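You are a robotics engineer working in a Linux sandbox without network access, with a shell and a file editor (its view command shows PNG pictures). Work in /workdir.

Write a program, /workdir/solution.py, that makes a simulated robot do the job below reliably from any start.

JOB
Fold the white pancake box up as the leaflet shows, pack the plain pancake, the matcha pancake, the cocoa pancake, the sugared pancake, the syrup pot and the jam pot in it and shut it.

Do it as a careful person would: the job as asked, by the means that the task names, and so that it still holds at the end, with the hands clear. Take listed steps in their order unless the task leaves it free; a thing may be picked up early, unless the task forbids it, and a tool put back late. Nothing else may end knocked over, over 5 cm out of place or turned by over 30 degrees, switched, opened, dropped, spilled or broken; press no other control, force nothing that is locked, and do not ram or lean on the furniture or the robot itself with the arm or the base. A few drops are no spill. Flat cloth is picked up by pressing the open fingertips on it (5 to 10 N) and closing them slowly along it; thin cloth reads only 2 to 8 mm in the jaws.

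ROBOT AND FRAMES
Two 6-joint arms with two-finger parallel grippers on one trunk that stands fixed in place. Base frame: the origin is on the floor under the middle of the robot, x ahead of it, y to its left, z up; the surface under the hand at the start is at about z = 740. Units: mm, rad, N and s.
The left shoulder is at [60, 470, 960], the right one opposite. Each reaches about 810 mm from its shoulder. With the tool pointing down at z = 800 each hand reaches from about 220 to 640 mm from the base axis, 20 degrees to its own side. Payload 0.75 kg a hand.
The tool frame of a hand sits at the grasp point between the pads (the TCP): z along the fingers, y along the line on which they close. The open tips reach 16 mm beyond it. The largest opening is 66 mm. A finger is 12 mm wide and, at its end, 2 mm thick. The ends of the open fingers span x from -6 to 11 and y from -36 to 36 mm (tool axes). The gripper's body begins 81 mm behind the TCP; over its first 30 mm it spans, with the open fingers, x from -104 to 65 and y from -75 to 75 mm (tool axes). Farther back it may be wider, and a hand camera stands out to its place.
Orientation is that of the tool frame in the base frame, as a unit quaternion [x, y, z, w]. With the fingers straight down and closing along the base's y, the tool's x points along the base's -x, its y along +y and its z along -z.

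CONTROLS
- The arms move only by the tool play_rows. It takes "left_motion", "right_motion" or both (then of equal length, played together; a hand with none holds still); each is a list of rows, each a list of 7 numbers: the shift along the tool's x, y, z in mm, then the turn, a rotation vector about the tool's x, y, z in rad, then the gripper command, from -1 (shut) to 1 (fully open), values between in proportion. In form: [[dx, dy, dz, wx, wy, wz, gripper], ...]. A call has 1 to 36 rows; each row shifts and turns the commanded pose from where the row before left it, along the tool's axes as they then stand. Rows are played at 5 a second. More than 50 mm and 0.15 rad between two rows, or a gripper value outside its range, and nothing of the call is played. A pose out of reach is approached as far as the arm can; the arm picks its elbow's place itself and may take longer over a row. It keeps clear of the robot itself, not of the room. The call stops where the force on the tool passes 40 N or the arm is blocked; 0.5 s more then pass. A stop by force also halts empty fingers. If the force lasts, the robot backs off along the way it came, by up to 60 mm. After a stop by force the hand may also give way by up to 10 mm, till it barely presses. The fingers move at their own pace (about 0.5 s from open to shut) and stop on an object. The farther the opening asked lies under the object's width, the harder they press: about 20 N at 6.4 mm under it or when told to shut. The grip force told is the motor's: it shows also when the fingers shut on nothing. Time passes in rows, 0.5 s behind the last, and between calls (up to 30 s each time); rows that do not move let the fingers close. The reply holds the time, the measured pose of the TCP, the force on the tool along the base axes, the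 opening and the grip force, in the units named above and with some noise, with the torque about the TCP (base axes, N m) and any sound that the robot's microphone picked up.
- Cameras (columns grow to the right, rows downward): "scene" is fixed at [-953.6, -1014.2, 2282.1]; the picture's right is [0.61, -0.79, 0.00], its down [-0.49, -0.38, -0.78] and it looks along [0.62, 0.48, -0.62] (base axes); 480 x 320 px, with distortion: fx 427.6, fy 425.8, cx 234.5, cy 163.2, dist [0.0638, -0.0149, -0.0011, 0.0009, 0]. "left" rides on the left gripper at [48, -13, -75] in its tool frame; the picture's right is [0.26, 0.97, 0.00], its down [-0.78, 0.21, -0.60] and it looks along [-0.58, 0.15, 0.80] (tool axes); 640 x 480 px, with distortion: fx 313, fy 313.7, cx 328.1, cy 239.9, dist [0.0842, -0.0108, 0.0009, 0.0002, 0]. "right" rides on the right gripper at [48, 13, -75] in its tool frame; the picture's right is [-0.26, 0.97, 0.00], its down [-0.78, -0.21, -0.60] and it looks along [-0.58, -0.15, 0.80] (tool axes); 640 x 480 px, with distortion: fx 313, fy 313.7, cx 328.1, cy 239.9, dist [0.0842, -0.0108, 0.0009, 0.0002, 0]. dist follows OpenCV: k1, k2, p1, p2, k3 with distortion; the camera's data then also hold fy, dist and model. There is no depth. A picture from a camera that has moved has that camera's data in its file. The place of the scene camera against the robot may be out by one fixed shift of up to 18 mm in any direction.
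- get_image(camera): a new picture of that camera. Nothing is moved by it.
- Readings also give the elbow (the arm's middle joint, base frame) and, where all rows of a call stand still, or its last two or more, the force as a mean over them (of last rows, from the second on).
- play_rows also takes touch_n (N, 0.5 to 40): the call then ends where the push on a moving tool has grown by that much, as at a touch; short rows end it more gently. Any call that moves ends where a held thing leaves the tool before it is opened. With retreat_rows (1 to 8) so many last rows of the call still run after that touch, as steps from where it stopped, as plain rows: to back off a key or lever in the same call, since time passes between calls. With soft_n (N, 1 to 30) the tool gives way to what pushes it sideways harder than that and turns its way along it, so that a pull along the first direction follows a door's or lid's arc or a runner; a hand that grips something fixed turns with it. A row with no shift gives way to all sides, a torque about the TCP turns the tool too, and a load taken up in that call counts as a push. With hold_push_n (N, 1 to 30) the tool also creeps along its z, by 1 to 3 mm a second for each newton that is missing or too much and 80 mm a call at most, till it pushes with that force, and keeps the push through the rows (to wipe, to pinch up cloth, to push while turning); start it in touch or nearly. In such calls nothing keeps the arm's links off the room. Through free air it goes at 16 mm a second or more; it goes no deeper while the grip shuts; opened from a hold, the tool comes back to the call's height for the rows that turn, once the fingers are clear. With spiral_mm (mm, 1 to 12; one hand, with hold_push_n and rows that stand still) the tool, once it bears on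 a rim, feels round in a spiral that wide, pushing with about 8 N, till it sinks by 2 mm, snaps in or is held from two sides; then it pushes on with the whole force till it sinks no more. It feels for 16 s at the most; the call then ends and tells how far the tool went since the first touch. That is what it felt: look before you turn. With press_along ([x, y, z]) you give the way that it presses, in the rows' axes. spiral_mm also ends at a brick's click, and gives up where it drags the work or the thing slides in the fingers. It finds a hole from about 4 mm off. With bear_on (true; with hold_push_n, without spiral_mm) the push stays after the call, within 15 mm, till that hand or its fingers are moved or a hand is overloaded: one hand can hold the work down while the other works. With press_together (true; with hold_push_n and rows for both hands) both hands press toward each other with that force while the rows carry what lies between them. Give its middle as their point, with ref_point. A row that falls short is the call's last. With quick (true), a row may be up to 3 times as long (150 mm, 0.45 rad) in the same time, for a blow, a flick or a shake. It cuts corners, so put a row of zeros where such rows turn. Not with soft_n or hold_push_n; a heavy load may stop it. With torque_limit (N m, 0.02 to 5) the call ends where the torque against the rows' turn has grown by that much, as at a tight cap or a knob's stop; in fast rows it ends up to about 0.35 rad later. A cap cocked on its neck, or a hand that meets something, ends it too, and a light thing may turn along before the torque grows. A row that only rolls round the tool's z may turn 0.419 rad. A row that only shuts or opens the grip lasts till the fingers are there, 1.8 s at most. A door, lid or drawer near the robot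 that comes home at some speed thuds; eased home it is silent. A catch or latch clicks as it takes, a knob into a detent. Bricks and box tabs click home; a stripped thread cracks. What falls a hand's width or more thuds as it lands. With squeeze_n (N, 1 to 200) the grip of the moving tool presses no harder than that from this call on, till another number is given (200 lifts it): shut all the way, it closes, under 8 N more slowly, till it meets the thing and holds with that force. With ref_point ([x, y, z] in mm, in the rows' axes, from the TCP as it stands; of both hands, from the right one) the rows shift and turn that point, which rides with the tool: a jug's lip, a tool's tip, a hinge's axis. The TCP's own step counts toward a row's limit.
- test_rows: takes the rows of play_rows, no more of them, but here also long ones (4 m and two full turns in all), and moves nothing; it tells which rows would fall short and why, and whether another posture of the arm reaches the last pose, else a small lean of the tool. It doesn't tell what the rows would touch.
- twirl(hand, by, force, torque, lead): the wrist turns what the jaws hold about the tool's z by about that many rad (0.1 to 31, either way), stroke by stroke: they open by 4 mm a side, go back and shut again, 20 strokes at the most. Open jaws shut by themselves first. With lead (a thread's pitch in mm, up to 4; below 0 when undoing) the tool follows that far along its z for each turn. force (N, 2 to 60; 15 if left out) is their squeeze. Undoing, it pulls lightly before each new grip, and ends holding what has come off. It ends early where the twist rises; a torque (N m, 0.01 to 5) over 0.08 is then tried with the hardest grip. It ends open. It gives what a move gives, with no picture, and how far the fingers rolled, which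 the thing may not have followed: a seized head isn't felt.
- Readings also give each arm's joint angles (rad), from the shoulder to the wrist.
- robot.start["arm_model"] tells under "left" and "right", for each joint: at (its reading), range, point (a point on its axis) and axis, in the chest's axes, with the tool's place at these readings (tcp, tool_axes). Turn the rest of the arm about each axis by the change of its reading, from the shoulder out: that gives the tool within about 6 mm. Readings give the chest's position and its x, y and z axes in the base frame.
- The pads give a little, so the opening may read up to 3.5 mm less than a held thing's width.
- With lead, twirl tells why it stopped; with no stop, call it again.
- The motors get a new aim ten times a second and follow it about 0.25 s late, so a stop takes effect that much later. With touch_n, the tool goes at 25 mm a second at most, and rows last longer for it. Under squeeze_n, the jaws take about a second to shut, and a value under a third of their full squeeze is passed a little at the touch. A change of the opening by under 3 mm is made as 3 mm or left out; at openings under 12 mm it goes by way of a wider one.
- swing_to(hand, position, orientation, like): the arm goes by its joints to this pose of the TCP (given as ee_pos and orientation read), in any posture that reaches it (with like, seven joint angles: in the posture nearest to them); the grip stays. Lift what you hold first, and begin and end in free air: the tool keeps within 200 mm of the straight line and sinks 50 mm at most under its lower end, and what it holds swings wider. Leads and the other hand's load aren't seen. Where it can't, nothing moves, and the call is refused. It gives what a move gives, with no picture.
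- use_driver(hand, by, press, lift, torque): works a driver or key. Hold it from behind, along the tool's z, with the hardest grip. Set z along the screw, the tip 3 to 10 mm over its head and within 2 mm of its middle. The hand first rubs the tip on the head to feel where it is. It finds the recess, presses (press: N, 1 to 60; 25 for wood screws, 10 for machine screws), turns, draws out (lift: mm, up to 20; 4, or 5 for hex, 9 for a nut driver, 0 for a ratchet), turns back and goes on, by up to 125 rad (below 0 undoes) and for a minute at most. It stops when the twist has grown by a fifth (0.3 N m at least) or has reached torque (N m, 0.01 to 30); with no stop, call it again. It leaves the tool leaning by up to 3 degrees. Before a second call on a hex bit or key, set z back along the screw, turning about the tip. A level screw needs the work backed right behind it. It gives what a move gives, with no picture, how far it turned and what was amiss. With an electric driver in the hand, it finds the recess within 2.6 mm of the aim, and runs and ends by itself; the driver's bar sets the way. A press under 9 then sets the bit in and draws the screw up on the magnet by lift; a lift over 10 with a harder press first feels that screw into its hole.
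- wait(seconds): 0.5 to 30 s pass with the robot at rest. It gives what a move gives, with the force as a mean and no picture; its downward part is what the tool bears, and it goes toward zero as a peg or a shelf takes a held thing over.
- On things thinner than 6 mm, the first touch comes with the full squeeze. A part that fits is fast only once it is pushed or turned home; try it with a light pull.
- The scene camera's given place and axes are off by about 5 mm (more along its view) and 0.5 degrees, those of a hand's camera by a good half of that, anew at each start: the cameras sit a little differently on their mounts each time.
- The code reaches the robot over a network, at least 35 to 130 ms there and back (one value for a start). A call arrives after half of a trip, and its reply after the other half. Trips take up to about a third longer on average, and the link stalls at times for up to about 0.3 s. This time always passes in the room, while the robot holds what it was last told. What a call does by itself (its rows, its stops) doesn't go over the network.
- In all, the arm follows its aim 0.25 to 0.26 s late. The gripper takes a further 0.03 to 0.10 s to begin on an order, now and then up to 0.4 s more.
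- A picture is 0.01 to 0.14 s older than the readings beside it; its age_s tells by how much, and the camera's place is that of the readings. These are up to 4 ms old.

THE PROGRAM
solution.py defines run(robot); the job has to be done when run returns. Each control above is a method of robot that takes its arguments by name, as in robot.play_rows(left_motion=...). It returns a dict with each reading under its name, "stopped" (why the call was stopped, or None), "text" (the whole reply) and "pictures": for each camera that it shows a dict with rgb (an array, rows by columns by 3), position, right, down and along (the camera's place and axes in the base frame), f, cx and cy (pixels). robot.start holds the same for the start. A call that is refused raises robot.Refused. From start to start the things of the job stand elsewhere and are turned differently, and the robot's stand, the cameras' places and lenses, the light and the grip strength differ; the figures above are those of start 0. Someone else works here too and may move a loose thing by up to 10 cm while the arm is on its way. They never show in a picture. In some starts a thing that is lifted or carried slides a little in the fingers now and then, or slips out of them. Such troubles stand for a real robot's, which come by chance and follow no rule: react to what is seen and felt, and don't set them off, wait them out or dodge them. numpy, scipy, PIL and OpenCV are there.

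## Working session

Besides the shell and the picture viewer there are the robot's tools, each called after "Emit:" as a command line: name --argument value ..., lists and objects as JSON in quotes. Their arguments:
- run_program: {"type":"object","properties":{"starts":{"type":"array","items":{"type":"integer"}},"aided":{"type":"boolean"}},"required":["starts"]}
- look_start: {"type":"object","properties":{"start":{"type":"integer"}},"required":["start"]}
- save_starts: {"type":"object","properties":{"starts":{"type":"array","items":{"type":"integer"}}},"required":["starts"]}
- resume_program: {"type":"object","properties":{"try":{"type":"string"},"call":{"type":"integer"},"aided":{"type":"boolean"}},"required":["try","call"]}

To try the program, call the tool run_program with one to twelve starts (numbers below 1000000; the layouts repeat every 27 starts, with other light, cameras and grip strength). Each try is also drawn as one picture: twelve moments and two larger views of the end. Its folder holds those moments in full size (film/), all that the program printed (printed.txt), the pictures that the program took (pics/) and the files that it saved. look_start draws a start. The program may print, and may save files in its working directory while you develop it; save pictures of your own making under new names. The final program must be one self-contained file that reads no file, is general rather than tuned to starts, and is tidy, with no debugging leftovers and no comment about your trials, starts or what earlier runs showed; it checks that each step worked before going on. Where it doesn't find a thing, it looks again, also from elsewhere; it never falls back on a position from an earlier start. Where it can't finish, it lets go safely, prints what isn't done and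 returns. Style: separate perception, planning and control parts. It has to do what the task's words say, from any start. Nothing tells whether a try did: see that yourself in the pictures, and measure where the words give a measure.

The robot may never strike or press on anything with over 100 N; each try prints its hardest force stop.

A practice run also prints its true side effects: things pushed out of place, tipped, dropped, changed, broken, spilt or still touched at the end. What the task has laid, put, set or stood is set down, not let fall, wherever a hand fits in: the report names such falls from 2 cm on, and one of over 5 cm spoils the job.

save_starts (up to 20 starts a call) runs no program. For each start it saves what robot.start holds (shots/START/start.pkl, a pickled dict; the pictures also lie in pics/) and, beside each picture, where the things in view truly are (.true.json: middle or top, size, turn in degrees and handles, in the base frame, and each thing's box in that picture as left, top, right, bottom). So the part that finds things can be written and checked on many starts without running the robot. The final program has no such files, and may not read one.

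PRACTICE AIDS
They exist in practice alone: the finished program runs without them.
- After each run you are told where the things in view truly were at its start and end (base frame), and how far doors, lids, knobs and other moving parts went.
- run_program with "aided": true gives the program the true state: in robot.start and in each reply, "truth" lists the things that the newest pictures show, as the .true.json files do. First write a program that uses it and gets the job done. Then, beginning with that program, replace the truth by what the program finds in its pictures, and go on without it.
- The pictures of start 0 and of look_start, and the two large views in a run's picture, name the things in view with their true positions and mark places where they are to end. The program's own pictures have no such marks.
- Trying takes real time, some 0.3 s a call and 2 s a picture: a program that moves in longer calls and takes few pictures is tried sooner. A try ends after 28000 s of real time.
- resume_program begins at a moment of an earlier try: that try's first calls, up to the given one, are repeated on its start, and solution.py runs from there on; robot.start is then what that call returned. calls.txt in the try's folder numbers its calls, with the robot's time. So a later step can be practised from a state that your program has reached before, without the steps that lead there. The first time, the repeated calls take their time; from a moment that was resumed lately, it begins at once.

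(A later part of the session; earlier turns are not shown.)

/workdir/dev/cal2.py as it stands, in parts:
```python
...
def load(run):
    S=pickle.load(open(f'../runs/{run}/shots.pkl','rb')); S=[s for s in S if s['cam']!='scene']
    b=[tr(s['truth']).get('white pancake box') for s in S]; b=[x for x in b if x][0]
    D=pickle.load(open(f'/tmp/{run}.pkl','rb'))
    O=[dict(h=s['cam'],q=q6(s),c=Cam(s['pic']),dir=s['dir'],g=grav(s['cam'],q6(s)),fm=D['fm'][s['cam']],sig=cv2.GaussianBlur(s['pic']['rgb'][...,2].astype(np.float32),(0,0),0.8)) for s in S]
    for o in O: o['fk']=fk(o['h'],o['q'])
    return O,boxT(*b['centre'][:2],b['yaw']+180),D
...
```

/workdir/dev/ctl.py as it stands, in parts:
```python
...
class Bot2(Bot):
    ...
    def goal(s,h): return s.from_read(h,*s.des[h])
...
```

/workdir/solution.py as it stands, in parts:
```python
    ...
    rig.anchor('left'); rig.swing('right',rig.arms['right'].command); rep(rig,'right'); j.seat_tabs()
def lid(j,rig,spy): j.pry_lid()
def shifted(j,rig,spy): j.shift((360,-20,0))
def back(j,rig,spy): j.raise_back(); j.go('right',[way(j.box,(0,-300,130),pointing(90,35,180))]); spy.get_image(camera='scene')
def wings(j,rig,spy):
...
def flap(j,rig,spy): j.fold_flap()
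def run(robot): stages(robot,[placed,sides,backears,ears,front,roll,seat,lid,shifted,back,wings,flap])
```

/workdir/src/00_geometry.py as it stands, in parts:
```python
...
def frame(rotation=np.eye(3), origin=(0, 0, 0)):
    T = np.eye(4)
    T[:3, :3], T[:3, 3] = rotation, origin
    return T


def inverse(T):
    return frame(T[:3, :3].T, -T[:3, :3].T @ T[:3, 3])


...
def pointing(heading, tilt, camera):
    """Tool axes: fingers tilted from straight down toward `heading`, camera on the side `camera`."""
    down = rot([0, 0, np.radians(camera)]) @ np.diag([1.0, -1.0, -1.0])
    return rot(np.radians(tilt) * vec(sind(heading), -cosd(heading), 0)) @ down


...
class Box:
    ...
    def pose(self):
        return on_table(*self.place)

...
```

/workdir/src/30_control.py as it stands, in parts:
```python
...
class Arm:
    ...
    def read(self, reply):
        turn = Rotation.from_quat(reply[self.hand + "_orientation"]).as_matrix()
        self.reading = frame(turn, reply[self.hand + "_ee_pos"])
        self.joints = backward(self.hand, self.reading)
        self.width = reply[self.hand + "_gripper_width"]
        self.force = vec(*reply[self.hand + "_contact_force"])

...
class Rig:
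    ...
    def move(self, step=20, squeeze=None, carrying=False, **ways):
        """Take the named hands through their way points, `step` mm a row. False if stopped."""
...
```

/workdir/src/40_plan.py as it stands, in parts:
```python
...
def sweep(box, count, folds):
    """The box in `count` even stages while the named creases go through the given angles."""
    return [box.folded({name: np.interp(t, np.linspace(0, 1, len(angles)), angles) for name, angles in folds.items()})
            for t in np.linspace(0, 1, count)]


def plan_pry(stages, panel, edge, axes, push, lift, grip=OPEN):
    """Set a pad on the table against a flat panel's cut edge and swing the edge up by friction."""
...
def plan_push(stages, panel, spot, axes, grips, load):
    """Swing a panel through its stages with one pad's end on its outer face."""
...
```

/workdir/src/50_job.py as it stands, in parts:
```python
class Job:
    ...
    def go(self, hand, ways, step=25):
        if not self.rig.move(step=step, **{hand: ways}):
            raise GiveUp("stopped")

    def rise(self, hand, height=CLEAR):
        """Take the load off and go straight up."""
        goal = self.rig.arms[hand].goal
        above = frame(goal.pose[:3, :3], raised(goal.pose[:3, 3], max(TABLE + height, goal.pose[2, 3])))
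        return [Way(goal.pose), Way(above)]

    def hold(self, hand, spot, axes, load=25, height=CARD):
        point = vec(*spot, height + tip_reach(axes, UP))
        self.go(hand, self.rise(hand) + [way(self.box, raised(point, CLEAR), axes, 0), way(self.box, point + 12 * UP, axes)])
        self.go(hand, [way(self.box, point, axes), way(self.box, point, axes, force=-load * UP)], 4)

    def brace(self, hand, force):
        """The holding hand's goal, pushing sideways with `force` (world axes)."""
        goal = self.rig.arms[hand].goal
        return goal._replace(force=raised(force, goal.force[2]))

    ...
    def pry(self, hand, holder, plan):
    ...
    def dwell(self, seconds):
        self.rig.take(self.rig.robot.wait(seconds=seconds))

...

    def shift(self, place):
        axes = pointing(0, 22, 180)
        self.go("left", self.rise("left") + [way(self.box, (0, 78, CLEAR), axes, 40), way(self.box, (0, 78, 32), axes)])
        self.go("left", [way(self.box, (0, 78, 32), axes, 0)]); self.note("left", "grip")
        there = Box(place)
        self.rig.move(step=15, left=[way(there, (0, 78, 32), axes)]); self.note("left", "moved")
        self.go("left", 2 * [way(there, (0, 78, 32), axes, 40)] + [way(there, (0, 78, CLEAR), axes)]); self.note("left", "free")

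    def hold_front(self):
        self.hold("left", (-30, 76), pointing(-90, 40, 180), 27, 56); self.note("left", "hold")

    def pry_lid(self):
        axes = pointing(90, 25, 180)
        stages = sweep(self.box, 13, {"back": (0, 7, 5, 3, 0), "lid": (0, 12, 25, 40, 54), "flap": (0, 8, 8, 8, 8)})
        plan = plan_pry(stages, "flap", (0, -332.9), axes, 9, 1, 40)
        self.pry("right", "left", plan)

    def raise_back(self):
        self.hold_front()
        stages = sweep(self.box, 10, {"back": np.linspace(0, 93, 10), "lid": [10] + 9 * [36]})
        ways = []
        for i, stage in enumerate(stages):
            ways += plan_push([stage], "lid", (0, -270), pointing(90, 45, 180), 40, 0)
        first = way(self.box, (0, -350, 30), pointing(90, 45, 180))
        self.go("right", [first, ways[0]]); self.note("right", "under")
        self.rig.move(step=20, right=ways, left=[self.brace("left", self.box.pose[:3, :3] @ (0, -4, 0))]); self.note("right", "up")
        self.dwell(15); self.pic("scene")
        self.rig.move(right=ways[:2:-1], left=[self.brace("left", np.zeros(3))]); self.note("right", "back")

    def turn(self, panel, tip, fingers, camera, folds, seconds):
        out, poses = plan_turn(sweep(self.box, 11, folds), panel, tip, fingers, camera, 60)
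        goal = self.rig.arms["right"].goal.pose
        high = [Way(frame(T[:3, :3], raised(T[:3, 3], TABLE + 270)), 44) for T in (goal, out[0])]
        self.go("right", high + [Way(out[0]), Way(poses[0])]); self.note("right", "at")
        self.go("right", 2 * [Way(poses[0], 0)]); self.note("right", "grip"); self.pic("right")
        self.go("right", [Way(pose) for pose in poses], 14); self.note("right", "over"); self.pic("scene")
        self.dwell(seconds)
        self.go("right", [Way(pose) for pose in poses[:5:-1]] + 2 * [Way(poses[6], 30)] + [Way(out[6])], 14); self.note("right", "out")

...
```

```bash
cd /workdir; ls runs | tail -5; ls runs/043_start5 runs/043_start5/film; cat dev/cal2.py dev/vis.py dev/lay.py dev/reach.py dev/t1.py; python3 - <<'P'
import json
d=json.load(open('/workdir/shots/5/pics/000_scene.true.json'))
for t in (d if isinstance(d,list) else d.get('things',d)): print(t)
P
```

```text
039_start5
040_start5
041_start5
042_start5
043_start5
runs/043_start5:
calls.txt
film
film.png
log.txt
pics
printed.txt
solution.py

runs/043_start5/film:
00_311s.png
01_329s.png
02_329s.png
03_348s.png
04_372s.png
05_372s.png
06_388s.png
07_388s.png
08_393s.png
09_395s.png
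10_395s.png
11_395s.png
from vis import *
import sys,copy
np.set_printoptions(precision=2)
half=[(0,191.5),(36,191.5),(39,194.5),(70,194.5),(73,191.5),(98,191.5),(98,141),(101,141),(101,138),(103,138),(143,138),(153,119),(153,80),(154.6,78),(154.6,-78),(153,-80),(153,-119),(143,-138),(103,-138),(97,-139),(112,-144),(125,-156),(135,-172),(143,-192),(143,-266),(97,-283),(97,-287.6),(93,-287.6),(81,-333),(0,-333)]
slot=[(38,72),(74,72),(74,78),(38,78),(38,72)]
P=[];N=[];ID=[];segs=list(zip(half,half[1:]))+list(zip(slot,slot[1:]))
for k,(a,b) in enumerate(segs):
    a,b=V(*a),V(*b); L=np.linalg.norm(b-a); t=(b-a)/L
    if L<12 and k<29: continue
    for s in np.linspace(3,L-3,max(1,int(L/5))):
        for m in (1,-1): P.append((a+t*s)*[m,1]); N.append([-t[1]*m,t[0]]); ID.append(k)
P,N,ID=map(np.array,(P,N,ID))
def q6(s): return np.delete(s['r'][s['cam']+'_joint angles'],2)*(V(-1,1,1,-1,1,-1) if s['cam']=='left' else 1)+V(0,OFF,-OFF,0,0,0)
def grav(h,q):
    p,R,J=fk(h,q); w=p-200*R[:,2]; e=SH[h]+rv([0,0,q[0]])@rv([0,q[1],0])[:,2]*305.9
    pts=[SH[h],SH[h],e,w,w,w]; t=np.zeros(6)
    for m,c,n in ((0.8,SH[h]+(e-SH[h])*0.7,2),(0.7,e+(w-e)*0.6,3),(1.0,w+R[:,2]*85,6)):
        for i in range(n): t[i]+=J[3:,i]@np.cross(c-pts[i],[0,0,-9.81*m])/1000
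    return t
GR={'off':[3]*6,'eye':[4,4,4,.5,.5,.5],'sag':[1,1,1,3,3,1],'back':[1]*6,'gsign':[1]*6,'base':[5,5,5,1,1,1],'gain':[2]*6,'sin':[1]*6,'cos':[1]*6,'lens':[.01,.01,.01,1e-6,1e-6,1e-6]}
def load(run):
    S=pickle.load(open(f'../runs/{run}/shots.pkl','rb')); S=[s for s in S if s['cam']!='scene']
    b=[tr(s['truth']).get('white pancake box') for s in S]; b=[x for x in b if x][0]
    D=pickle.load(open(f'/tmp/{run}.pkl','rb'))
    O=[dict(h=s['cam'],q=q6(s),c=Cam(s['pic']),dir=s['dir'],g=grav(s['cam'],q6(s)),fm=D['fm'][s['cam']],sig=cv2.GaussianBlur(s['pic']['rgb'][...,2].astype(np.float32),(0,0),0.8)) for s in S]
    for o in O: o['fk']=fk(o['h'],o['q'])
    return O,boxT(*b['centre'][:2],b['yaw']+180),D
def cam(o,a):
    h=o['h']; z=np.zeros(6); G=lambda k:a.get(k,z)
    dq=G('off')+G('sag')*o['g']+G('back')*o['dir']+G('gsign')*np.tanh(o['g']/0.1)+G('gain')*o['q']+G('sin')*np.sin(o['q'])+G('cos')*np.cos(o['q'])
    p,R,_=fk(h,o['q']+np.radians(dq)); B=rv(np.radians(G('base')[3:])); p=SH[h]+B@(p-SH[h])+G('base')[:3]; R=B@R
    p0,R0,_=o['fk']; c=copy.copy(o['c']); c.p=p+R@(R0.T@(c.p-p0)+G('eye')[:3]); c.R=R@rv(np.radians(G('eye')[3:]))@R0.T@c.R
    c.K=c.K.copy(); c.K[0,0]*=1+G('lens')[0]; c.K[1,1]*=1+G('lens')[0]+G('lens')[1]*.2; c.d=c.d+V(G('lens')[2],0,0,0,0)
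    return c
def edges(o,c,T,rng,so):
    d=np.arange(-rng,rng+.01,0.125 if rng<5 else 0.25); Q=((P+N*so[ID,None])[:,None]+N[:,None]*d[None,:,None]).reshape(-1,2)
    uv=c.proj(np.c_[Q,np.full(len(Q),3)]@T[1].T+T[0]).reshape(len(P),-1,2)
    ok=((uv>2)&(uv<[637,477])).all((1,2))&(map_coordinates(o['fm'],[uv[...,1],uv[...,0]],order=0).max(1)==0)
    v=map_coordinates(o['sig'],[uv[...,1],uv[...,0]],order=1); v=cv2.GaussianBlur(v,(0,0),sigmaX=3,sigmaY=1e-3); g=-np.gradient(v,axis=1); k=g.argmax(1); ok&=(k>2)&(k<len(d)-3)&(v.max(1)>1.35*v.min(1))
    o['ok']=np.where(ok)[0]; o['tgt']=uv[np.arange(len(P)),k][ok]
def fit(O,T0,keys,x=None,rngs=(3,3,2.5),so=None,free=True,prev=None):
    n=6*len(keys); ns=len(segs); x=np.zeros(3+2*n+ns); so=np.zeros(ns) if so is None else so
    if prev:
        for i,h in enumerate(SH):
            for j,k in enumerate(keys):
                if k in prev[h]: x[3+i*n+6*j:9+i*n+6*j]=prev[h][k]/GR[k]
        x[:3]=prev['box']
    un=lambda x,i:{k:x[3+i*n+6*j:9+i*n+6*j]*GR[k] for j,k in enumerate(keys)}
    TT=lambda x:(T0[0]+V(x[0],x[1],0)*.3,rz(x[2]*.3)@T0[1])
    def res(o,x,i):
        T=TT(x); q=(cam(o,un(x,i)).plane(o['tgt'],743)-T[0])@T[1]; return ((q[:,:2]-P[o['ok']])*N[o['ok']]).sum(1)-(so+x[-ns:])[ID[o['ok']]]
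    for rng in rngs:
        H=np.eye(len(x)); g=x.copy(); allr=[]
        for o in O:
            i=list(SH).index(o['h']); edges(o,cam(o,un(x,i)),TT(x),rng,so+x[-ns:])
            if len(o['ok'])<5: continue
            r=res(o,x,i); J=np.zeros((len(r),len(x)))
            for j in [0,1,2,*range(3+i*n,3+i*n+n)]:
                y=x.copy(); y[j]+=1e-3; J[:,j]=(res(o,y,i)-r)/1e-3
            if free and rng<5: J[np.arange(len(r)),len(x)-ns+ID[o['ok']]]=-1
            w=1/(1+(r/(rng/5))**2); H+=J.T@(J*w[:,None]); g+=J.T@(w*r); allr.append(r)
        x-=np.linalg.solve(H,g)
    A={h:un(x,i) for i,h in enumerate(SH)}; A['box']=x[:3]
    print(keys,'res50/80/95',np.percentile(abs(np.concatenate(allr)),[50,80,95]),len(np.concatenate(allr)),x[:3]*.3)
    return A,so+x[-ns:],TT(x)
if __name__=='__main__':
    O,T0,D=load(sys.argv[1]); K=['off','eye','base']
    A,so,T=fit(O,T0,K,rngs=(25,25,18,12,8,5,4,3,3,2.5))
    for h in SH: print('   ',h,*A[h].values())
    for extra in (['lens'],['sag'],['back'],['gain'],['sag','lens','back','gain','sin','cos']):
        B,s2,T=fit(O,T0,K+extra,so=so,prev=A)
        for h in SH: print('   ',h,*[B[h][k] for k in (extra if len(extra)==1 else K+extra[:3])])
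    print([(segs[k][0],round(s2[k],1)) for k in range(len(segs)) if abs(s2[k])>0.01].__repr__().replace('np.float64',''))
    pickle.dump((O,B,T,s2),open('/tmp/fit.pkl','wb'))
from base import *
import cv2
from scipy.optimize import least_squares
from scipy.ndimage import map_coordinates
class Cam:
    def __init__(s,pic):
        s.p=np.array(pic['position'],float); R=np.c_[pic['right'],pic['down'],pic['along']]; u,_,vt=np.linalg.svd(R); s.R=u@vt
        s.K=np.array([[pic['f'],0,pic['cx']],[0,pic.get('fy',pic['f']),pic['cy']],[0,0,1.]]); s.d=np.array(pic.get('dist',[0]*5),float); s.rgb=pic.get('rgb')
    def moved(s,x):
        import copy; c=copy.copy(s); c.p=s.p+x[:3]; c.R=rv(x[3:6])@s.R; return c
    def proj(s,P):
        q=(np.atleast_2d(P)-s.p)@s.R; z=np.maximum(q[:,2],1e-3); x=q[:,0]/z; y=q[:,1]/z; r=np.minimum(x*x+y*y,4); k1,k2,p1,p2,k3=s.d
        f=1+k1*r+k2*r*r
        return np.c_[(x*f+2*p1*x*y+p2*(r+2*x*x))*s.K[0,0]+s.K[0,2],(y*f+p1*(r+2*y*y)+2*p2*x*y)*s.K[1,1]+s.K[1,2]]
    def ray(s,uv):
        n=cv2.undistortPoints(np.array(uv,float).reshape(-1,1,2),s.K,s.d)[:,0]; return np.c_[n,np.ones(len(n))]@s.R.T
    def plane(s,uv,z):
        d=s.ray(uv); return s.p+d*((z-s.p[2])/d[:,2:3])
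def boxT(x,y,yaw): return V(x,y,740),rz(yaw)
def ortho(cam,T,u0,u1,v0,v1,res=0.5,z=3,img=None):
    U,W=np.meshgrid(np.arange(u0,u1,res),np.arange(v0,v1,res),indexing='ij')
    P=np.c_[U.ravel(),W.ravel(),np.full(U.size,z)]@T[1].T+T[0]; uv=cam.proj(P).reshape(*U.shape,2).astype(np.float32)
    return cv2.remap(cam.rgb if img is None else img,uv[...,0],uv[...,1],cv2.INTER_LINEAR)
import json,glob,numpy as np
def things(s):
    out={}
    for f in glob.glob(f'/workdir/shots/{s}/pics/*.true.json'):
        d=json.load(open(f))
        for t in (d if isinstance(d,list) else d['things']): out[t['name']]=t
    return out
if __name__=='__main__':
  for s in range(27):
    T=things(s); t=T.get('steel tray'); b=T['white pancake box']
    if not t: print(s,'no tray'); continue
    a=np.radians(t['yaw']); R=np.array([[np.cos(a),-np.sin(a)],[np.sin(a),np.cos(a)]])
    g=np.stack(np.meshgrid(np.linspace(-95,95,39),np.linspace(-145,145,59)),-1).reshape(-1,2)@R.T+t['centre'][:2]
    f=lambda x0,x1:g[(g[:,0]>x0)&(g[:,0]<x1),1].min()
    it=np.array([v['centre'][:2] for k,v in T.items() if k.endswith(('pancake','pot'))])
    r=np.hypot(*(it-(60,470)).T)
    print(s,'box',b['centre'][:2],(b['yaw']+360)%360-180,'tray',t['centre'][:2],t['yaw'],'ymin %.0f %.0f'%(f(275,490),f(225,440)),'items r %.0f-%.0f xmin %.0f'%(r.min(),r.max(),it[:,0].min()),len(it),[k for k in T if not k.startswith(('white','steel')) and not k.endswith(('pancake','pot'))])
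import sys; sys.path.insert(0,'/workdir/dev')
from x import *
def spare(hand,T):
    """mm that the wrist could go farther out"""
    w=(T@inverse(TIP)); wr=w[:3,3]-200*w[:3,2]-SHOULDER[hand]; r=np.hypot(*wr[:2]); z=wr[2]
    ez=305.9*np.cos(1.417); er=305.9*np.sin(1.417)
    lim=er+np.sqrt(max(300**2-(z-ez)**2,0)) if z<ez*2 else np.sqrt(605**2-z*z)
    return lim-r
def table(hand,pts,heads,tilts,place=(390,-130,0)):
    b=Box(place)
    for p in pts:
        print(hand,p,' | '.join(f"t{t}: "+' '.join('%4.0f'%spare(hand,way(b,p,pointing(h,t,0)).pose) for h in heads) for t in tilts))
if __name__=='__main__':
    table('left',[(130,40,35),(105,40,42),(80,45,15),(130,120,15),(55,78,15),(0,35,6),(20,78,16),(20,35,56)],(-100,-90,-75,-60,-45),(0,25,35,45))
import sys; sys.path.insert(0,'/workdir/dev')
from x import *
np.set_printoptions(precision=0)
def show(tag,poses):
    q=np.degrees([backward('right',p@inverse(TIP)) for p in poses])
    print(tag,'j3',q[:,2].max().round(),'j4',q[:,3],'j5',q[:,4],'j6',q[:,5])
for place in [(345,-25,0),(345,15,0)]:
  for back,lid in ((47,15),(50,25)):
    b=Box(place).folded({'back':back,'lid':lid})
    for s,n in((-1,'near wing'),(1,'far wing')):
        out,p=plan_turn(sweep(b,5,{n:(0,150)}),n,(s*119,-244),90+s*25,s,50)
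        show(f'{place} {back}+{lid} {n}',out[:1]+p)
    for g in (0,30):
        out,p=plan_turn(sweep(b,5,{'flap':(0,125),'back':(back,back-12),'lid':(lid,lid-8)}),'flap',(0,-303),90-g,1,50); show(f'  flap {g}',out[:1]+p)
{'name': 'white pancake box', 'centre': [424.0, -85.0, 741.0], 'size': [203.0, 163.0, 3.0], 'yaw': -174.0, 'tilt': 0, 'foot_top_z': [740.0, 743.0], 'box': [186, 162, 268, 217]}
{'name': 'plain pancake', 'centre': [354.0, 323.0, 756.0], 'size': [57.0, 57.0, 25.0], 'yaw': 93.0, 'tilt': 0, 'foot_top_z': [744.0, 769.0], 'box': [173, 110, 187, 122]}
{'name': 'white pancake box inside', 'top': [424.0, -87.0, 743.0], 'size': [176.0, 126.0], 'yaw': -174.0}
{'name': 'matcha pancake', 'centre': [358.0, 237.0, 756.0], 'size': [57.0, 57.0, 25.0], 'yaw': 173.0, 'tilt': 0, 'foot_top_z': [744.0, 769.0], 'box': [178, 121, 193, 135]}
{'name': 'cocoa pancake', 'centre': [444.0, 327.0, 756.0], 'size': [57.0, 57.0, 25.0], 'yaw': -107.0, 'tilt': 0, 'foot_top_z': [744.0, 769.0], 'box': [196, 106, 210, 117]}
{'name': 'sugared pancake', 'centre': [448.0, 242.0, 756.0], 'size': [57.0, 57.0, 25.0], 'yaw': -27.0, 'tilt': 0, 'foot_top_z': [744.0, 769.0], 'box': [201, 116, 217, 129]}
{'name': 'syrup pot', 'centre': [533.0, 332.0, 756.0], 'size': [42.0, 42.0, 24.0], 'yaw': -87.0, 'tilt': 0, 'foot_top_z': [744.0, 768.0], 'box': [219, 102, 230, 112]}
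{'name': 'jam pot', 'centre': [538.0, 246.0, 756.0], 'size': [42.0, 42.0, 24.0], 'yaw': -87.0, 'tilt': 0, 'foot_top_z': [744.0, 768.0], 'box': [226, 112, 237, 123]}
{'name': 'steel tray', 'centre': [448.0, 285.0, 746.0], 'size': [190.0, 290.0, 12.0], 'yaw': -87.0, 'tilt': 0, 'foot_top_z': [740.0, 752.0], 'box': [165, 100, 249, 141]}
{'name': 'white pancake box right front ear', 'centre': [286.0, 8.0, 741.0], 'handles': [[288.0, 31.0, 741.0]], 'moves': 'turns', 'axis': [0.99, 0.1, 0.0], 'pivot': [288.0, -21.0, 741.0], 'now': -0.0, 'shut_open': [90.0, 0.0], 'box': [167, 167, 185, 183]}
{'name': 'white pancake box right side', 'centre': [297.0, -99.0, 741.0], 'moves': 'turns', 'axis': [-0.1, 0.99, 0.0], 'pivot': [323.0, -96.0, 741.0], 'now': 0.0, 'shut_open': [90.0, 0.0], 'box': [170, 179, 201, 222]}
{'name': 'white pancake box front wall', 'centre': [413.0, 22.0, 741.0], 'moves': 'turns', 'axis': [0.99, 0.1, 0.0], 'pivot': [416.0, -4.0, 741.0], 'now': -0.0, 'shut_open': [90.0, 0.0], 'box': [181, 152, 245, 179]}
{'name': 'white pancake box wall top', 'centre': [410.0, 52.0, 741.0], 'moves': 'turns', 'axis': [0.99, 0.1, 0.0], 'pivot': [410.0, 49.0, 741.0], 'now': -0.0, 'shut_open': [90.0, 0.0], 'box': [182, 151, 239, 167]}
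{'name': 'white pancake box inner wall', 'centre': [407.0, 81.0, 741.0], 'handles': [[405.0, 99.0, 741.0]], 'moves': 'turns', 'axis': [0.99, 0.1, 0.0], 'pivot': [410.0, 55.0, 741.0], 'now': -0.0, 'shut_open': [90.0, 0.0], 'box': [179, 143, 237, 166]}
{'name': 'white pancake box right back ear', 'centre': [308.0, -206.0, 741.0], 'handles': [[315.0, -228.0, 741.0]], 'moves': 'turns', 'axis': [-0.99, -0.1, 0.0], 'pivot': [304.0, -176.0, 741.0], 'now': 0.0, 'shut_open': [90.0, 0.0], 'box': [183, 216, 208, 238]}
{'name': 'white pancake box back wall', 'centre': [436.0, -193.0, 741.0], 'moves': 'turns', 'axis': [-0.99, -0.1, 0.0], 'pivot': [433.0, -166.0, 741.0], 'now': -0.0, 'shut_open': [90.0, 0.0], 'box': [202, 195, 277, 232]}
```

View /workdir/runs/043_start5/film.png

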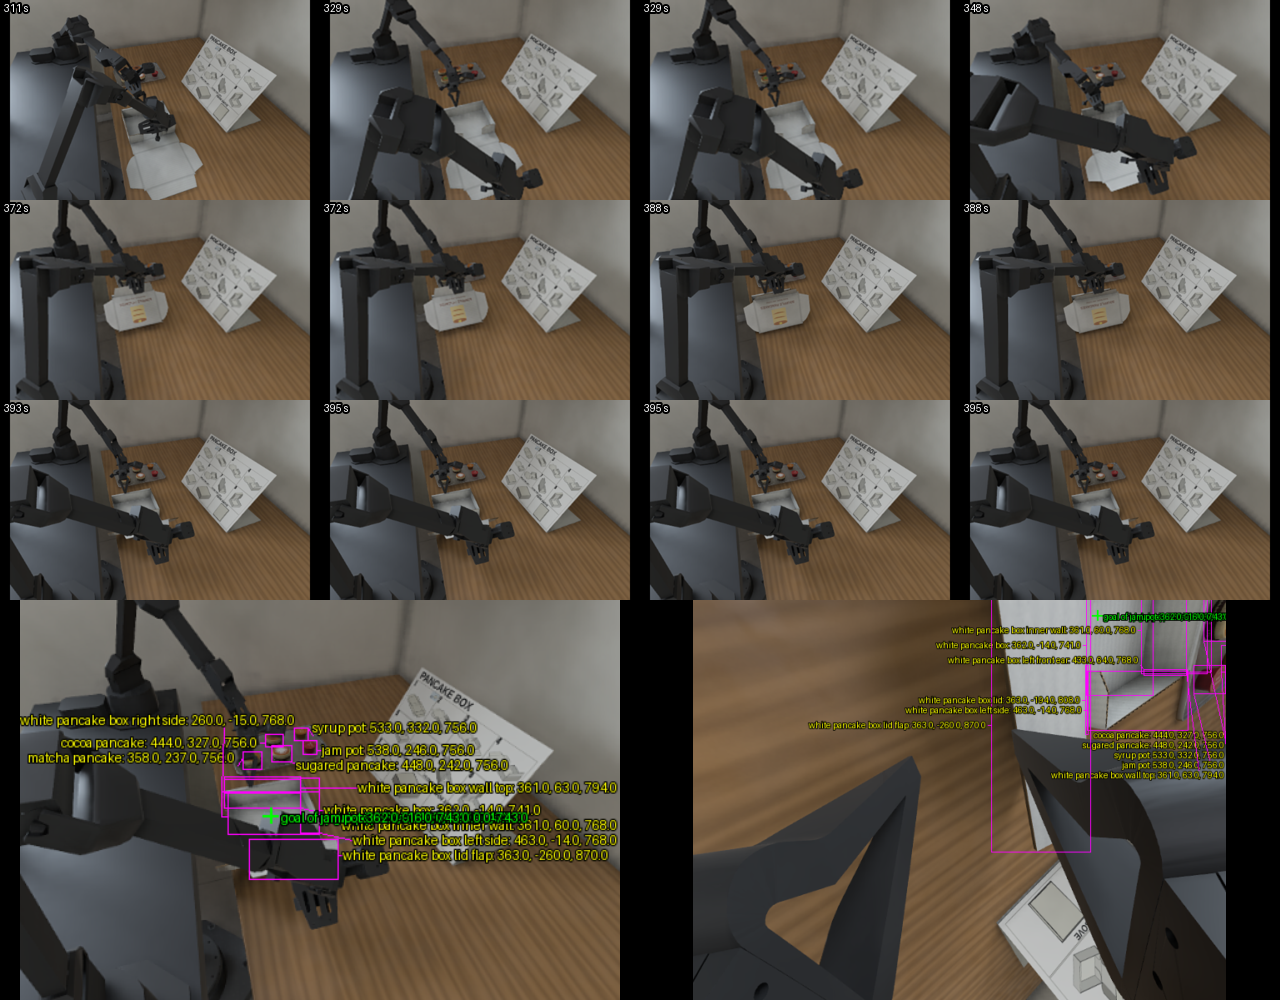

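```bash
cd /workdir; Q=1 dev/lg; cat runs/043_start5/printed.txt | cut -c1-400 | tail -20; ls pics; cat dev/mont.py dev/last.sh
```

```text
/workdir/runs/043_start5
 r [14 -38 6] e [-0 -1.1 0.4] F [3 3 16] w0 [397 -130 2] 
 ! heard: click, click
hold l [-30 76 57] e [-1.4 1 -0.4] F [0 -2 26] w0 [396 -130 2] tilt 1 back -1 
CKPT seat 324.4 call 88
land r [-0 -324 7] e [-0.2 0.7 2.3] F [-5 -1 10] w39 [396 -129 2] tilt 1 back -1? 
touch r [-0 -317 9] e [0.7 3.3 0.7] F [-2 -9 0] w41 [396 -128 2] back -1? 
swing r [1 -232 174] e [-0.5 3 -0.8] F [7 -5 8] w40 [395 -127 2] back -1? lid 54 flap 5 
off r [1 -326 174] e [-2.1 -0.4 -0.1] F [1 -0 0] w40 [395 -127 2] back -1? lid 16 flap 1 
CKPT lid 343.4 call 94
grip l [0 78 32] e [-1.9 -0.3 0.6] F [-3 5 0] w8 [395 -127 2] lid 16? flap 1 
moved l [-1 78 32] e [-1 -0.8 -0.1] F [2 -4 0] w8 [361 -20 0] lid 16? flap 1? 
free l [-1 78 95] e [-1 -0.7 -1.5] F [1 -4 -0] w40 [361 -20 0] lid 16? flap 1 
CKPT shifted 356.1 call 99
hold l [-30 76 57] e [-1.3 3.1 -0.4] F [4 -2 22] w0 [361 -20 0] tilt 1 back -1 lid 16? flap 1 
under r [-1 -260 39] e [5.5 -2.4 2.5] F [2 -2 -0] w40 [362 -14 0] back -1? lid 40 flap -129 
up r [-1 13 176] e [1.5 -0.3 -0.9] F [-2 0 -0] w40 [362 -14 0] back -1? lid 121 flap -40 
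back r [-1 -173 168] e [-1.7 -0.5 -2] F [0 1 -2] w40 [362 -14 0] back 7 lid 59 flap -56 
CKPT back 394.6 call 109
GIVEUP back
import sys,glob
from PIL import Image, ImageDraw
def mont(files,out='/tmp/a.png',cols=3,w=520):
    ims=[Image.open(f).convert('RGB') for f in files]; h=w*3//4
    W=Image.new('RGB',(cols*w,((len(ims)+cols-1)//cols)*h))
    for i,(im,f) in enumerate(zip(ims,files)):
        im=im.resize((w,int(w*im.height/im.width)),Image.LANCZOS); ImageDraw.Draw(im).text((4,4),f.split('/')[-1],fill=(255,255,0))
        W.paste(im,((i%cols)*w,(i//cols)*h))
    W.save(out)
if __name__=='__main__':
    mont(sys.argv[3:],cols=int(sys.argv[1]),w=int(sys.argv[2]))
ls -d /workdir/runs/* | sort -V | tail -${1:-1} | head -1
```

```bash
cd /workdir; python3 - <<'P'
s=open('src/50_job.py').read()
a=s.index('    def pry_lid'); b=s.index('    def turn(')
s=s[:a]+'''    def pry_lid(self):
        axes = pointing(90, 25, 180)
        stages = sweep(self.box, 13, {"back": (0, 12, 24, 36, 48), "lid": (0, 9, 12, 12, 12), "flap": (0, 3, 4, 4, 4)})
        plan = plan_pry(stages, "flap", (0, -332.9), axes, 5, 1, 40)
        self.pry("right", "left", plan)

    def raise_back(self):
        axes = pointing(90, 45, 180)
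        stages = sweep(self.box, 13, {"back": (5, 45, 90, 90), "lid": (0, 10, 12, 50), "flap": (0, 3, 3, 3)})
        ways = plan_push(stages, "flap", (0, -312), axes, 40, 0)
        self.go("right", [way(self.box, (0, -345, 60), axes), way(self.box, (0, -335, 25), axes), ways[0]]); self.note("right", "under")
        self.go("right", ways[:9], 20); self.note("right", "up")
        self.rig.move(step=20, right=ways[9:], left=[self.brace("left", self.box.pose[:3, :3] @ (0, -2, 0))]); self.note("right", "over")
        self.dwell(20); self.pic("scene")
        self.rig.move(right=ways[:2:-1], left=[self.brace("left", np.zeros(3))]); self.pic("scene"); self.note("right", "back")

'''+s[b:]
open('src/50_job.py','w').write(s)
s=open('solution.py').read()
s=s.replace("def back(j,rig,spy): j.raise_back(); j.go('right',[way(j.box,(0,-300,130),pointing(90,35,180))]); spy.get_image(camera='scene')","def back(j,rig,spy): j.raise_back()")
s=s.replace("lid,shifted,back,wings","lid,back,shifted,wings")
open('solution.py','w').write(s)
P
```

```text
(no output)
```

Emit:
resume_program --try "043_start5" --call 88 --aided true

```text
start 5: the program ran to its end; ended at 396 s after 22 calls; force stops 0; side effects: none; picture: runs/044_start5/film.png
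truly, at the start (base frame, mm): white pancake box middle [424.0, -85.0, 741.0], turned -174.0 degrees; plain pancake middle [354.0, 323.0, 756.0], turned 93.0 degrees; white pancake box inside top [424.0, -87.0, 743.0], turned -174.0 degrees; matcha pancake middle [358.0, 237.0, 756.0], turned 173.0 degrees; cocoa pancake middle [444.0, 327.0, 756.0], turned -107.0 degrees; sugared pancake middle [448.0, 242.0, 756.0], turned -27.0 degrees; syrup pot middle [533.0, 332.0, 756.0], turned -87.0 degrees; jam pot middle [538.0, 246.0, 756.0], turned -87.0 degrees; steel tray middle [448.0, 285.0, 746.0], turned -87.0 degrees; white pancake box right front ear middle [286.0, 8.0, 741.0], turned to -0.0 degrees (shut 90.0, open 0.0); white pancake box right side middle [297.0, -99.0, 741.0], turned to 0.0 degrees (shut 90.0, open 0.0); white pancake box front wall middle [413.0, 22.0, 741.0], turned to -0.0 degrees (shut 90.0, open 0.0); white pancake box wall top middle [410.0, 52.0, 741.0], turned to -0.0 degrees (shut 90.0, open 0.0); white pancake box inner wall middle [407.0, 81.0, 741.0], turned to -0.0 degrees (shut 90.0, open 0.0); white pancake box right back ear middle [308.0, -206.0, 741.0], turned to 0.0 degrees (shut 90.0, open 0.0); white pancake box back wall middle [436.0, -193.0, 741.0], turned to -0.0 degrees (shut 90.0, open 0.0)
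truly, at the end (base frame, mm): white pancake box middle [361.0, -20.0, 742.0], turned -180.0 degrees; white pancake box inside top [361.0, -22.0, 743.0], turned -180.0 degrees; matcha pancake middle [358.0, 237.0, 756.0], turned 173.0 degrees; cocoa pancake middle [444.0, 327.0, 756.0], turned -107.0 degrees; sugared pancake middle [448.0, 242.0, 756.0], turned -27.0 degrees; syrup pot middle [533.0, 332.0, 756.0], turned -87.0 degrees; jam pot middle [538.0, 246.0, 756.0], turned -87.0 degrees; white pancake box wall top middle [361.0, 59.0, 795.0], turned to 90.1 degrees (shut 90.0, open 0.0); white pancake box inner wall middle [361.0, 55.0, 768.0], turned to 89.1 degrees (shut 90.0, open 0.0); white pancake box front wall middle [361.0, 62.0, 768.0], turned to 89.5 degrees (shut 90.0, open 0.0); white pancake box left front ear middle [433.0, 59.0, 768.0], turned to 89.6 degrees (shut 90.0, open 0.0); white pancake box right side middle [259.0, -20.0, 768.0], turned to 89.3 degrees (shut 90.0, open 0.0); white pancake box left side middle [463.0, -20.0, 768.0], turned to 89.3 degrees (shut 90.0, open 0.0); white pancake box lid flap middle [362.0, -330.0, 742.0], turned to 1.0 degrees (shut 90.0, open 0.0); white pancake box left back ear middle [434.0, -98.0, 768.0], turned to 89.0 degrees (shut 90.0, open 0.0); white pancake box back wall middle [362.0, -128.0, 742.0], turned to -0.1 degrees (shut 90.0, open 0.0)
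truly, parts that move: white pancake box right front ear turns from 90 (shut) to 0 (open) degrees: -0 at the start, -0 to 90.1 on the way, 89.6 at the end; white pancake box right side turns from 90 (shut) to 0 (open) degrees: 0 at the start, 0 to 89.3 on the way, 89.3 at the end; white pancake box front wall turns from 90 (shut) to 0 (open) degrees: -0 at the start, -0 to 90.1 on the way, 89.5 at the end; white pancake box wall top turns from 90 (shut) to 0 (open) degrees: -0 at the start, -0 to 90.9 on the way, 90.1 at the end; white pancake box inner wall turns from 90 (shut) to 0 (open) degrees: -0 at the start, -0 to 99 on the way, 89.1 at the end; white pancake box right back ear turns from 90 (shut) to 0 (open) degrees: 0 at the start, 0 to 87.3 on the way, 87.2 at the end; white pancake box back wall turns from 90 (shut) to 0 (open) degrees: -0 at the start, -1.3 to -0 on the way, -0.1 at the end; white pancake box left back ear turns from 90 (shut) to 0 (open) degrees: 89.1 at the start, 89 to 89.1 on the way, 89 at the end
```

```bash
cd /workdir; Q=1 dev/lg 4 400 12
```

```text
/workdir/runs/044_start5
land r [-0 -324 7] e [-0.2 0.6 2.4] F [-4 0 10] w39 [396 -129 2] tilt 1 back -1? 
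touch r [-0 -316 9] e [0.2 1.4 0.5] F [-1 -5 1] w41 [396 -129 2] tilt 1 back -1? 
swing r [-0 -199 223] e [-3 4.3 -4] F [2 1 0] w40 [396 -128 2] 
off r [-0 -325 223] e [-2 -0.1 1.1] F [-1 0 0] w40 [396 -128 2] flap 1 
CKPT lid 343.6 call 94
under r [0 -297 36] e [-0 -1.1 -0.6] F [3 0 -1] w40 [396 -128 2] flap 1 
up r [0 -31 244] e [0.3 -1.1 -0.1] F [-3 -1 -1] w40 [396 -128 2] flap 1? 
over r [0 68 184] e [0.1 0.1 -0.1] F [-1 -1 -1] w40 [396 -128 2] flap 1? 
back r [0 -242 167] e [-0.6 -0.2 -1.1] F [1 -0 -1] w40 [396 -128 2] flap 1? 
CKPT back 383.1 call 102
grip l [0 79 32] e [-0.9 -1.1 -0.6] F [3 -6 1] w8 [396 -129 2] flap 1? 
moved l [-1 78 32] e [0.4 -0.3 -0.1] F [0 -1 0] w8 [361 -20 0] flap 1? 
free l [-1 78 95] e [0.9 -0.9 -0.8] F [1 -1 -1] w40 [361 -20 0] flap 1 
CKPT shifted 395.9 call 107
GIVEUP back
```

```bash
cd /workdir; python3 - <<'P'
s=open('src/50_job.py').read()
a=s.index('    def shift'); b=s.index('    def turn(')
s=s[:a]+'''    def shift(self, place):
        axes = pointing(0, 22, 180)
        self.go("left", self.rise("left") + [way(self.box, (0, 78, CLEAR), axes, 40), way(self.box, (0, 78, 26), axes)])
        self.go("left", [way(self.box, (0, 78, 26), axes, 0)]); self.note("left", "grip")
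        there = Box(place)
        self.rig.move(step=15, left=[way(there, (0, 78, 26), axes)]); self.note("left", "moved")

    def hold_front(self):
        self.hold("left", (-30, 76), pointing(-90, 40, 180), 27, 56); self.note("left", "hold")

    def raise_back(self):
        axes = pointing(90, 45, 180)
        box = Box(self.box.place)
        level = self.rig.arms["left"].goal.pose
        edge = box.pose @ frame(origin=(0, 83, 0))
        tipped = edge @ frame(rot([np.radians(-13), 0, 0])) @ inverse(edge) @ level
        self.go("right", [way(box, (0, -350, CLEAR), axes, 0), way(box, (0, -350, 15), axes)])
        self.go("left", [Way(tipped)], 4); self.note("left", "tipped"); self.pic("scene", "right")
        self.go("right", [way(box, (0, -310, 15), axes)]); self.note("right", "under")
        self.go("left", [Way(level), Way(level, force=-8 * UP)], 4); self.note("left", "level")
        stages = sweep(box, 13, {"back": (5, 45, 90, 90), "lid": (0, 10, 12, 50), "flap": (0, 3, 3, 3)})
        ways = plan_push(stages, "flap", (0, -312), axes, 0, 0)
        self.go("right", ways[:9], 20); self.note("right", "up")
        self.go("right", ways[9:], 20); self.note("right", "over")
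        self.dwell(20); self.pic("scene")
        self.go("right", ways[:2:-1]); self.pic("scene"); self.note("right", "back")

'''+s[b:]
open('src/50_job.py','w').write(s)
s=open('solution.py').read()
s=s.replace("lid,back,shifted,wings","shifted,back,wings").replace("def lid(j,rig,spy): j.pry_lid()\n","")
open('solution.py','w').write(s)
P
```

```text
(no output)
```

Emit:
resume_program --try "043_start5" --call 88 --aided true

```text
start 5: the program ran to its end; ended at 482 s after 43 calls; force stops 0; side effects: pancake box front is still touched; pancake box inner is still touched; picture: runs/045_start5/film.png
truly, at the start (base frame, mm): white pancake box middle [424.0, -85.0, 741.0], turned -174.0 degrees; plain pancake middle [354.0, 323.0, 756.0], turned 93.0 degrees; white pancake box inside top [424.0, -87.0, 743.0], turned -174.0 degrees; matcha pancake middle [358.0, 237.0, 756.0], turned 173.0 degrees; cocoa pancake middle [444.0, 327.0, 756.0], turned -107.0 degrees; sugared pancake middle [448.0, 242.0, 756.0], turned -27.0 degrees; syrup pot middle [533.0, 332.0, 756.0], turned -87.0 degrees; jam pot middle [538.0, 246.0, 756.0], turned -87.0 degrees; steel tray middle [448.0, 285.0, 746.0], turned -87.0 degrees; white pancake box right front ear middle [286.0, 8.0, 741.0], turned to -0.0 degrees (shut 90.0, open 0.0); white pancake box right side middle [297.0, -99.0, 741.0], turned to 0.0 degrees (shut 90.0, open 0.0); white pancake box front wall middle [413.0, 22.0, 741.0], turned to -0.0 degrees (shut 90.0, open 0.0); white pancake box wall top middle [410.0, 52.0, 741.0], turned to -0.0 degrees (shut 90.0, open 0.0); white pancake box inner wall middle [407.0, 81.0, 741.0], turned to -0.0 degrees (shut 90.0, open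 0.0); white pancake box right back ear middle [308.0, -206.0, 741.0], turned to 0.0 degrees (shut 90.0, open 0.0); white pancake box back wall middle [436.0, -193.0, 741.0], turned to -0.0 degrees (shut 90.0, open 0.0)
truly, at the end (base frame, mm): white pancake box middle [362.0, -16.0, 741.0], turned -179.0 degrees; white pancake box inside top [362.0, -18.0, 743.0], turned -179.0 degrees; matcha pancake middle [358.0, 237.0, 756.0], turned 173.0 degrees; sugared pancake middle [448.0, 242.0, 756.0], turned -27.0 degrees; syrup pot middle [533.0, 332.0, 756.0], turned -87.0 degrees; jam pot middle [538.0, 246.0, 756.0], turned -87.0 degrees; white pancake box inner wall middle [360.0, 59.0, 768.0], turned to 90.7 degrees (shut 90.0, open 0.0); white pancake box front wall middle [360.0, 65.0, 768.0], turned to 90.0 degrees (shut 90.0, open 0.0); white pancake box wall top middle [360.0, 62.0, 795.0], turned to 89.8 degrees (shut 90.0, open 0.0); white pancake box lid flap middle [368.0, -274.0, 855.0], turned to 62.4 degrees (shut 90.0, open 0.0); white pancake box right side middle [260.0, -19.0, 768.0], turned to 89.2 degrees (shut 90.0, open 0.0); white pancake box left side middle [464.0, -14.0, 768.0], turned to 89.2 degrees (shut 90.0, open 0.0); white pancake box right lid wing middle [268.0, -207.0, 808.0], turned to 86.0 degrees (shut 90.0, open 0.0); white pancake box lid middle [367.0, -213.0, 790.0], turned to 29.6 degrees (shut 90.0, open 0.0); white pancake box right back ear middle [291.0, -97.0, 768.0], turned to 87.6 degrees (shut 90.0, open 0.0); white pancake box left back ear middle [436.0, -93.0, 768.0], turned to 89.4 degrees (shut 90.0, open 0.0)
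truly, parts that move: white pancake box right front ear turns from 90 (shut) to 0 (open) degrees: -0 at the start, -0 to 89.8 on the way, 89.6 at the end; white pancake box right side turns from 90 (shut) to 0 (open) degrees: 0 at the start, 0 to 89.2 on the way, 89.2 at the end; white pancake box front wall turns from 90 (shut) to 0 (open) degrees: -0 at the start, -0 to 90.3 on the way, 90 at the end; white pancake box wall top turns from 90 (shut) to 0 (open) degrees: -0 at the start, -0 to 89.9 on the way, 89.8 at the end; white pancake box inner wall turns from 90 (shut) to 0 (open) degrees: -0 at the start, -0 to 91.3 on the way, 90.7 at the end; white pancake box right back ear turns from 90 (shut) to 0 (open) degrees: 0 at the start, 0 to 90 on the way, 87.6 at the end; white pancake box back wall turns from 90 (shut) to 0 (open) degrees: -0 at the start, -1.6 to 90.5 on the way, 5.1 at the end; white pancake box lid turns from 90 (shut) to 0 (open) degrees: -0.3 at the start, -0.5 to 44.2 on the way, 29.6 at the end
```

```bash
cd /workdir; Q=1 dev/lg 4 400 12
```

```text
/workdir/runs/045_start5
grip l [-0 76 26] e [-2.5 2.1 -1.7] F [-2 4 -0] w8 [396 -128 2] 
moved l [-3 78 26] e [-0.1 -0.7 -1.4] F [2 -2 0] w8 [363 -20 0] 
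CKPT shifted 334.3 call 92
tipped l [-3 80 26] e [-1.2 0.5 -1.7] F [0 -2 -0] w8 [363 -16 0] tilt 13 
under r [0 -314 15] e [3.3 -1.1 0.3] F [1 -1 -0] w0 [363 -16 0] tilt 13 back -2? 
level l [1 78 26] e [-2.9 0.2 -2.3] F [2 -4 5] w8 [360 -20 1] back -2? lid 6 
up r [2 -46 230] e [-0.6 -1.1 -1.9] F [1 0 -0] w0 [360 -19 1] tilt 1 back 90 lid 11 flap 3 
 ! the left wrist leant on something, up to 17 N
over r [-3 48 170] e [15.9 -14 6.6] F [-3 -16 5] w0 [369 -13 4] tilt 2 back 90 lid 44 flap -24 
 ! the left wrist leant on something, up to 10 N
 ! the left wrist leant on something, up to 10 N
back r [-7 -260 153] e [-1.8 1.2 -0.4] F [-2 0 -0] w0 [361 -16 2] back 45? lid 22 flap -10 
CKPT back 380.9 call 105
 ~ right j2 76 j4 56 j5 62..128 j6 28
at r [123 -159 140] e [-2.7 -0.1 -0.5] F [-6 -3 -1] w44 [360 -17 1] back 45? lid 22 flap -10 
grip r [122 -159 140] e [-1.5 0.6 1] F [-6 -2 -0] w2 [361 -17 1] back 45? lid 22 flap -10 
over r [76 -153 143] e [5.5 -7.9 -2] F [4 -1 -0] w3 [362 -16 2] back 45? lid 12 flap -31 fw 144
out r [96 -138 208] e [-0.7 1.9 2.2] F [-3 -1 -2] w30 [362 -16 1] back 42 lid 22 fw 86
at r [-118 -169 135] e [1.3 -0.7 -0.1] F [-1 -1 1] w44 [361 -16 1] back 42 lid 22 
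grip r [-118 -169 135] e [1.5 -0.3 0.3] F [-2 -1 1] w2 [361 -16 1] back 42 lid 21 
over r [-76 -165 139] e [-4 -1.6 -2.2] F [-6 -6 1] w3 [364 -13 0] back 42? lid 16 flap -32 nw 143
out r [-96 -148 205] e [0.3 0.8 -2.2] F [0 1 -0] w30 [361 -17 2] back 42? lid 13? nw 86 
CKPT wings 452.5 call 120
at r [0 -216 176] e [2 -1.3 0.1] F [-1 -0 -1] w44 [361 -17 2] back 42? lid 22 
grip r [0 -216 176] e [1.3 0.6 0.9] F [3 0 0] w0 [361 -17 2] back 42? lid 22 
over r [-1 -238 121] e [0.2 1.1 0.7] F [-2 -3 -0] w0 [362 -16 2] back 5 lid 30 flap 62 nw 86 fw 86
out r [-28 -202 195] e [-0.7 1.3 -2.7] F [0 1 -0] w30 [362 -16 1] back 5? lid 30 flap 62 nw 86 
CKPT flap 482.0 call 128
```

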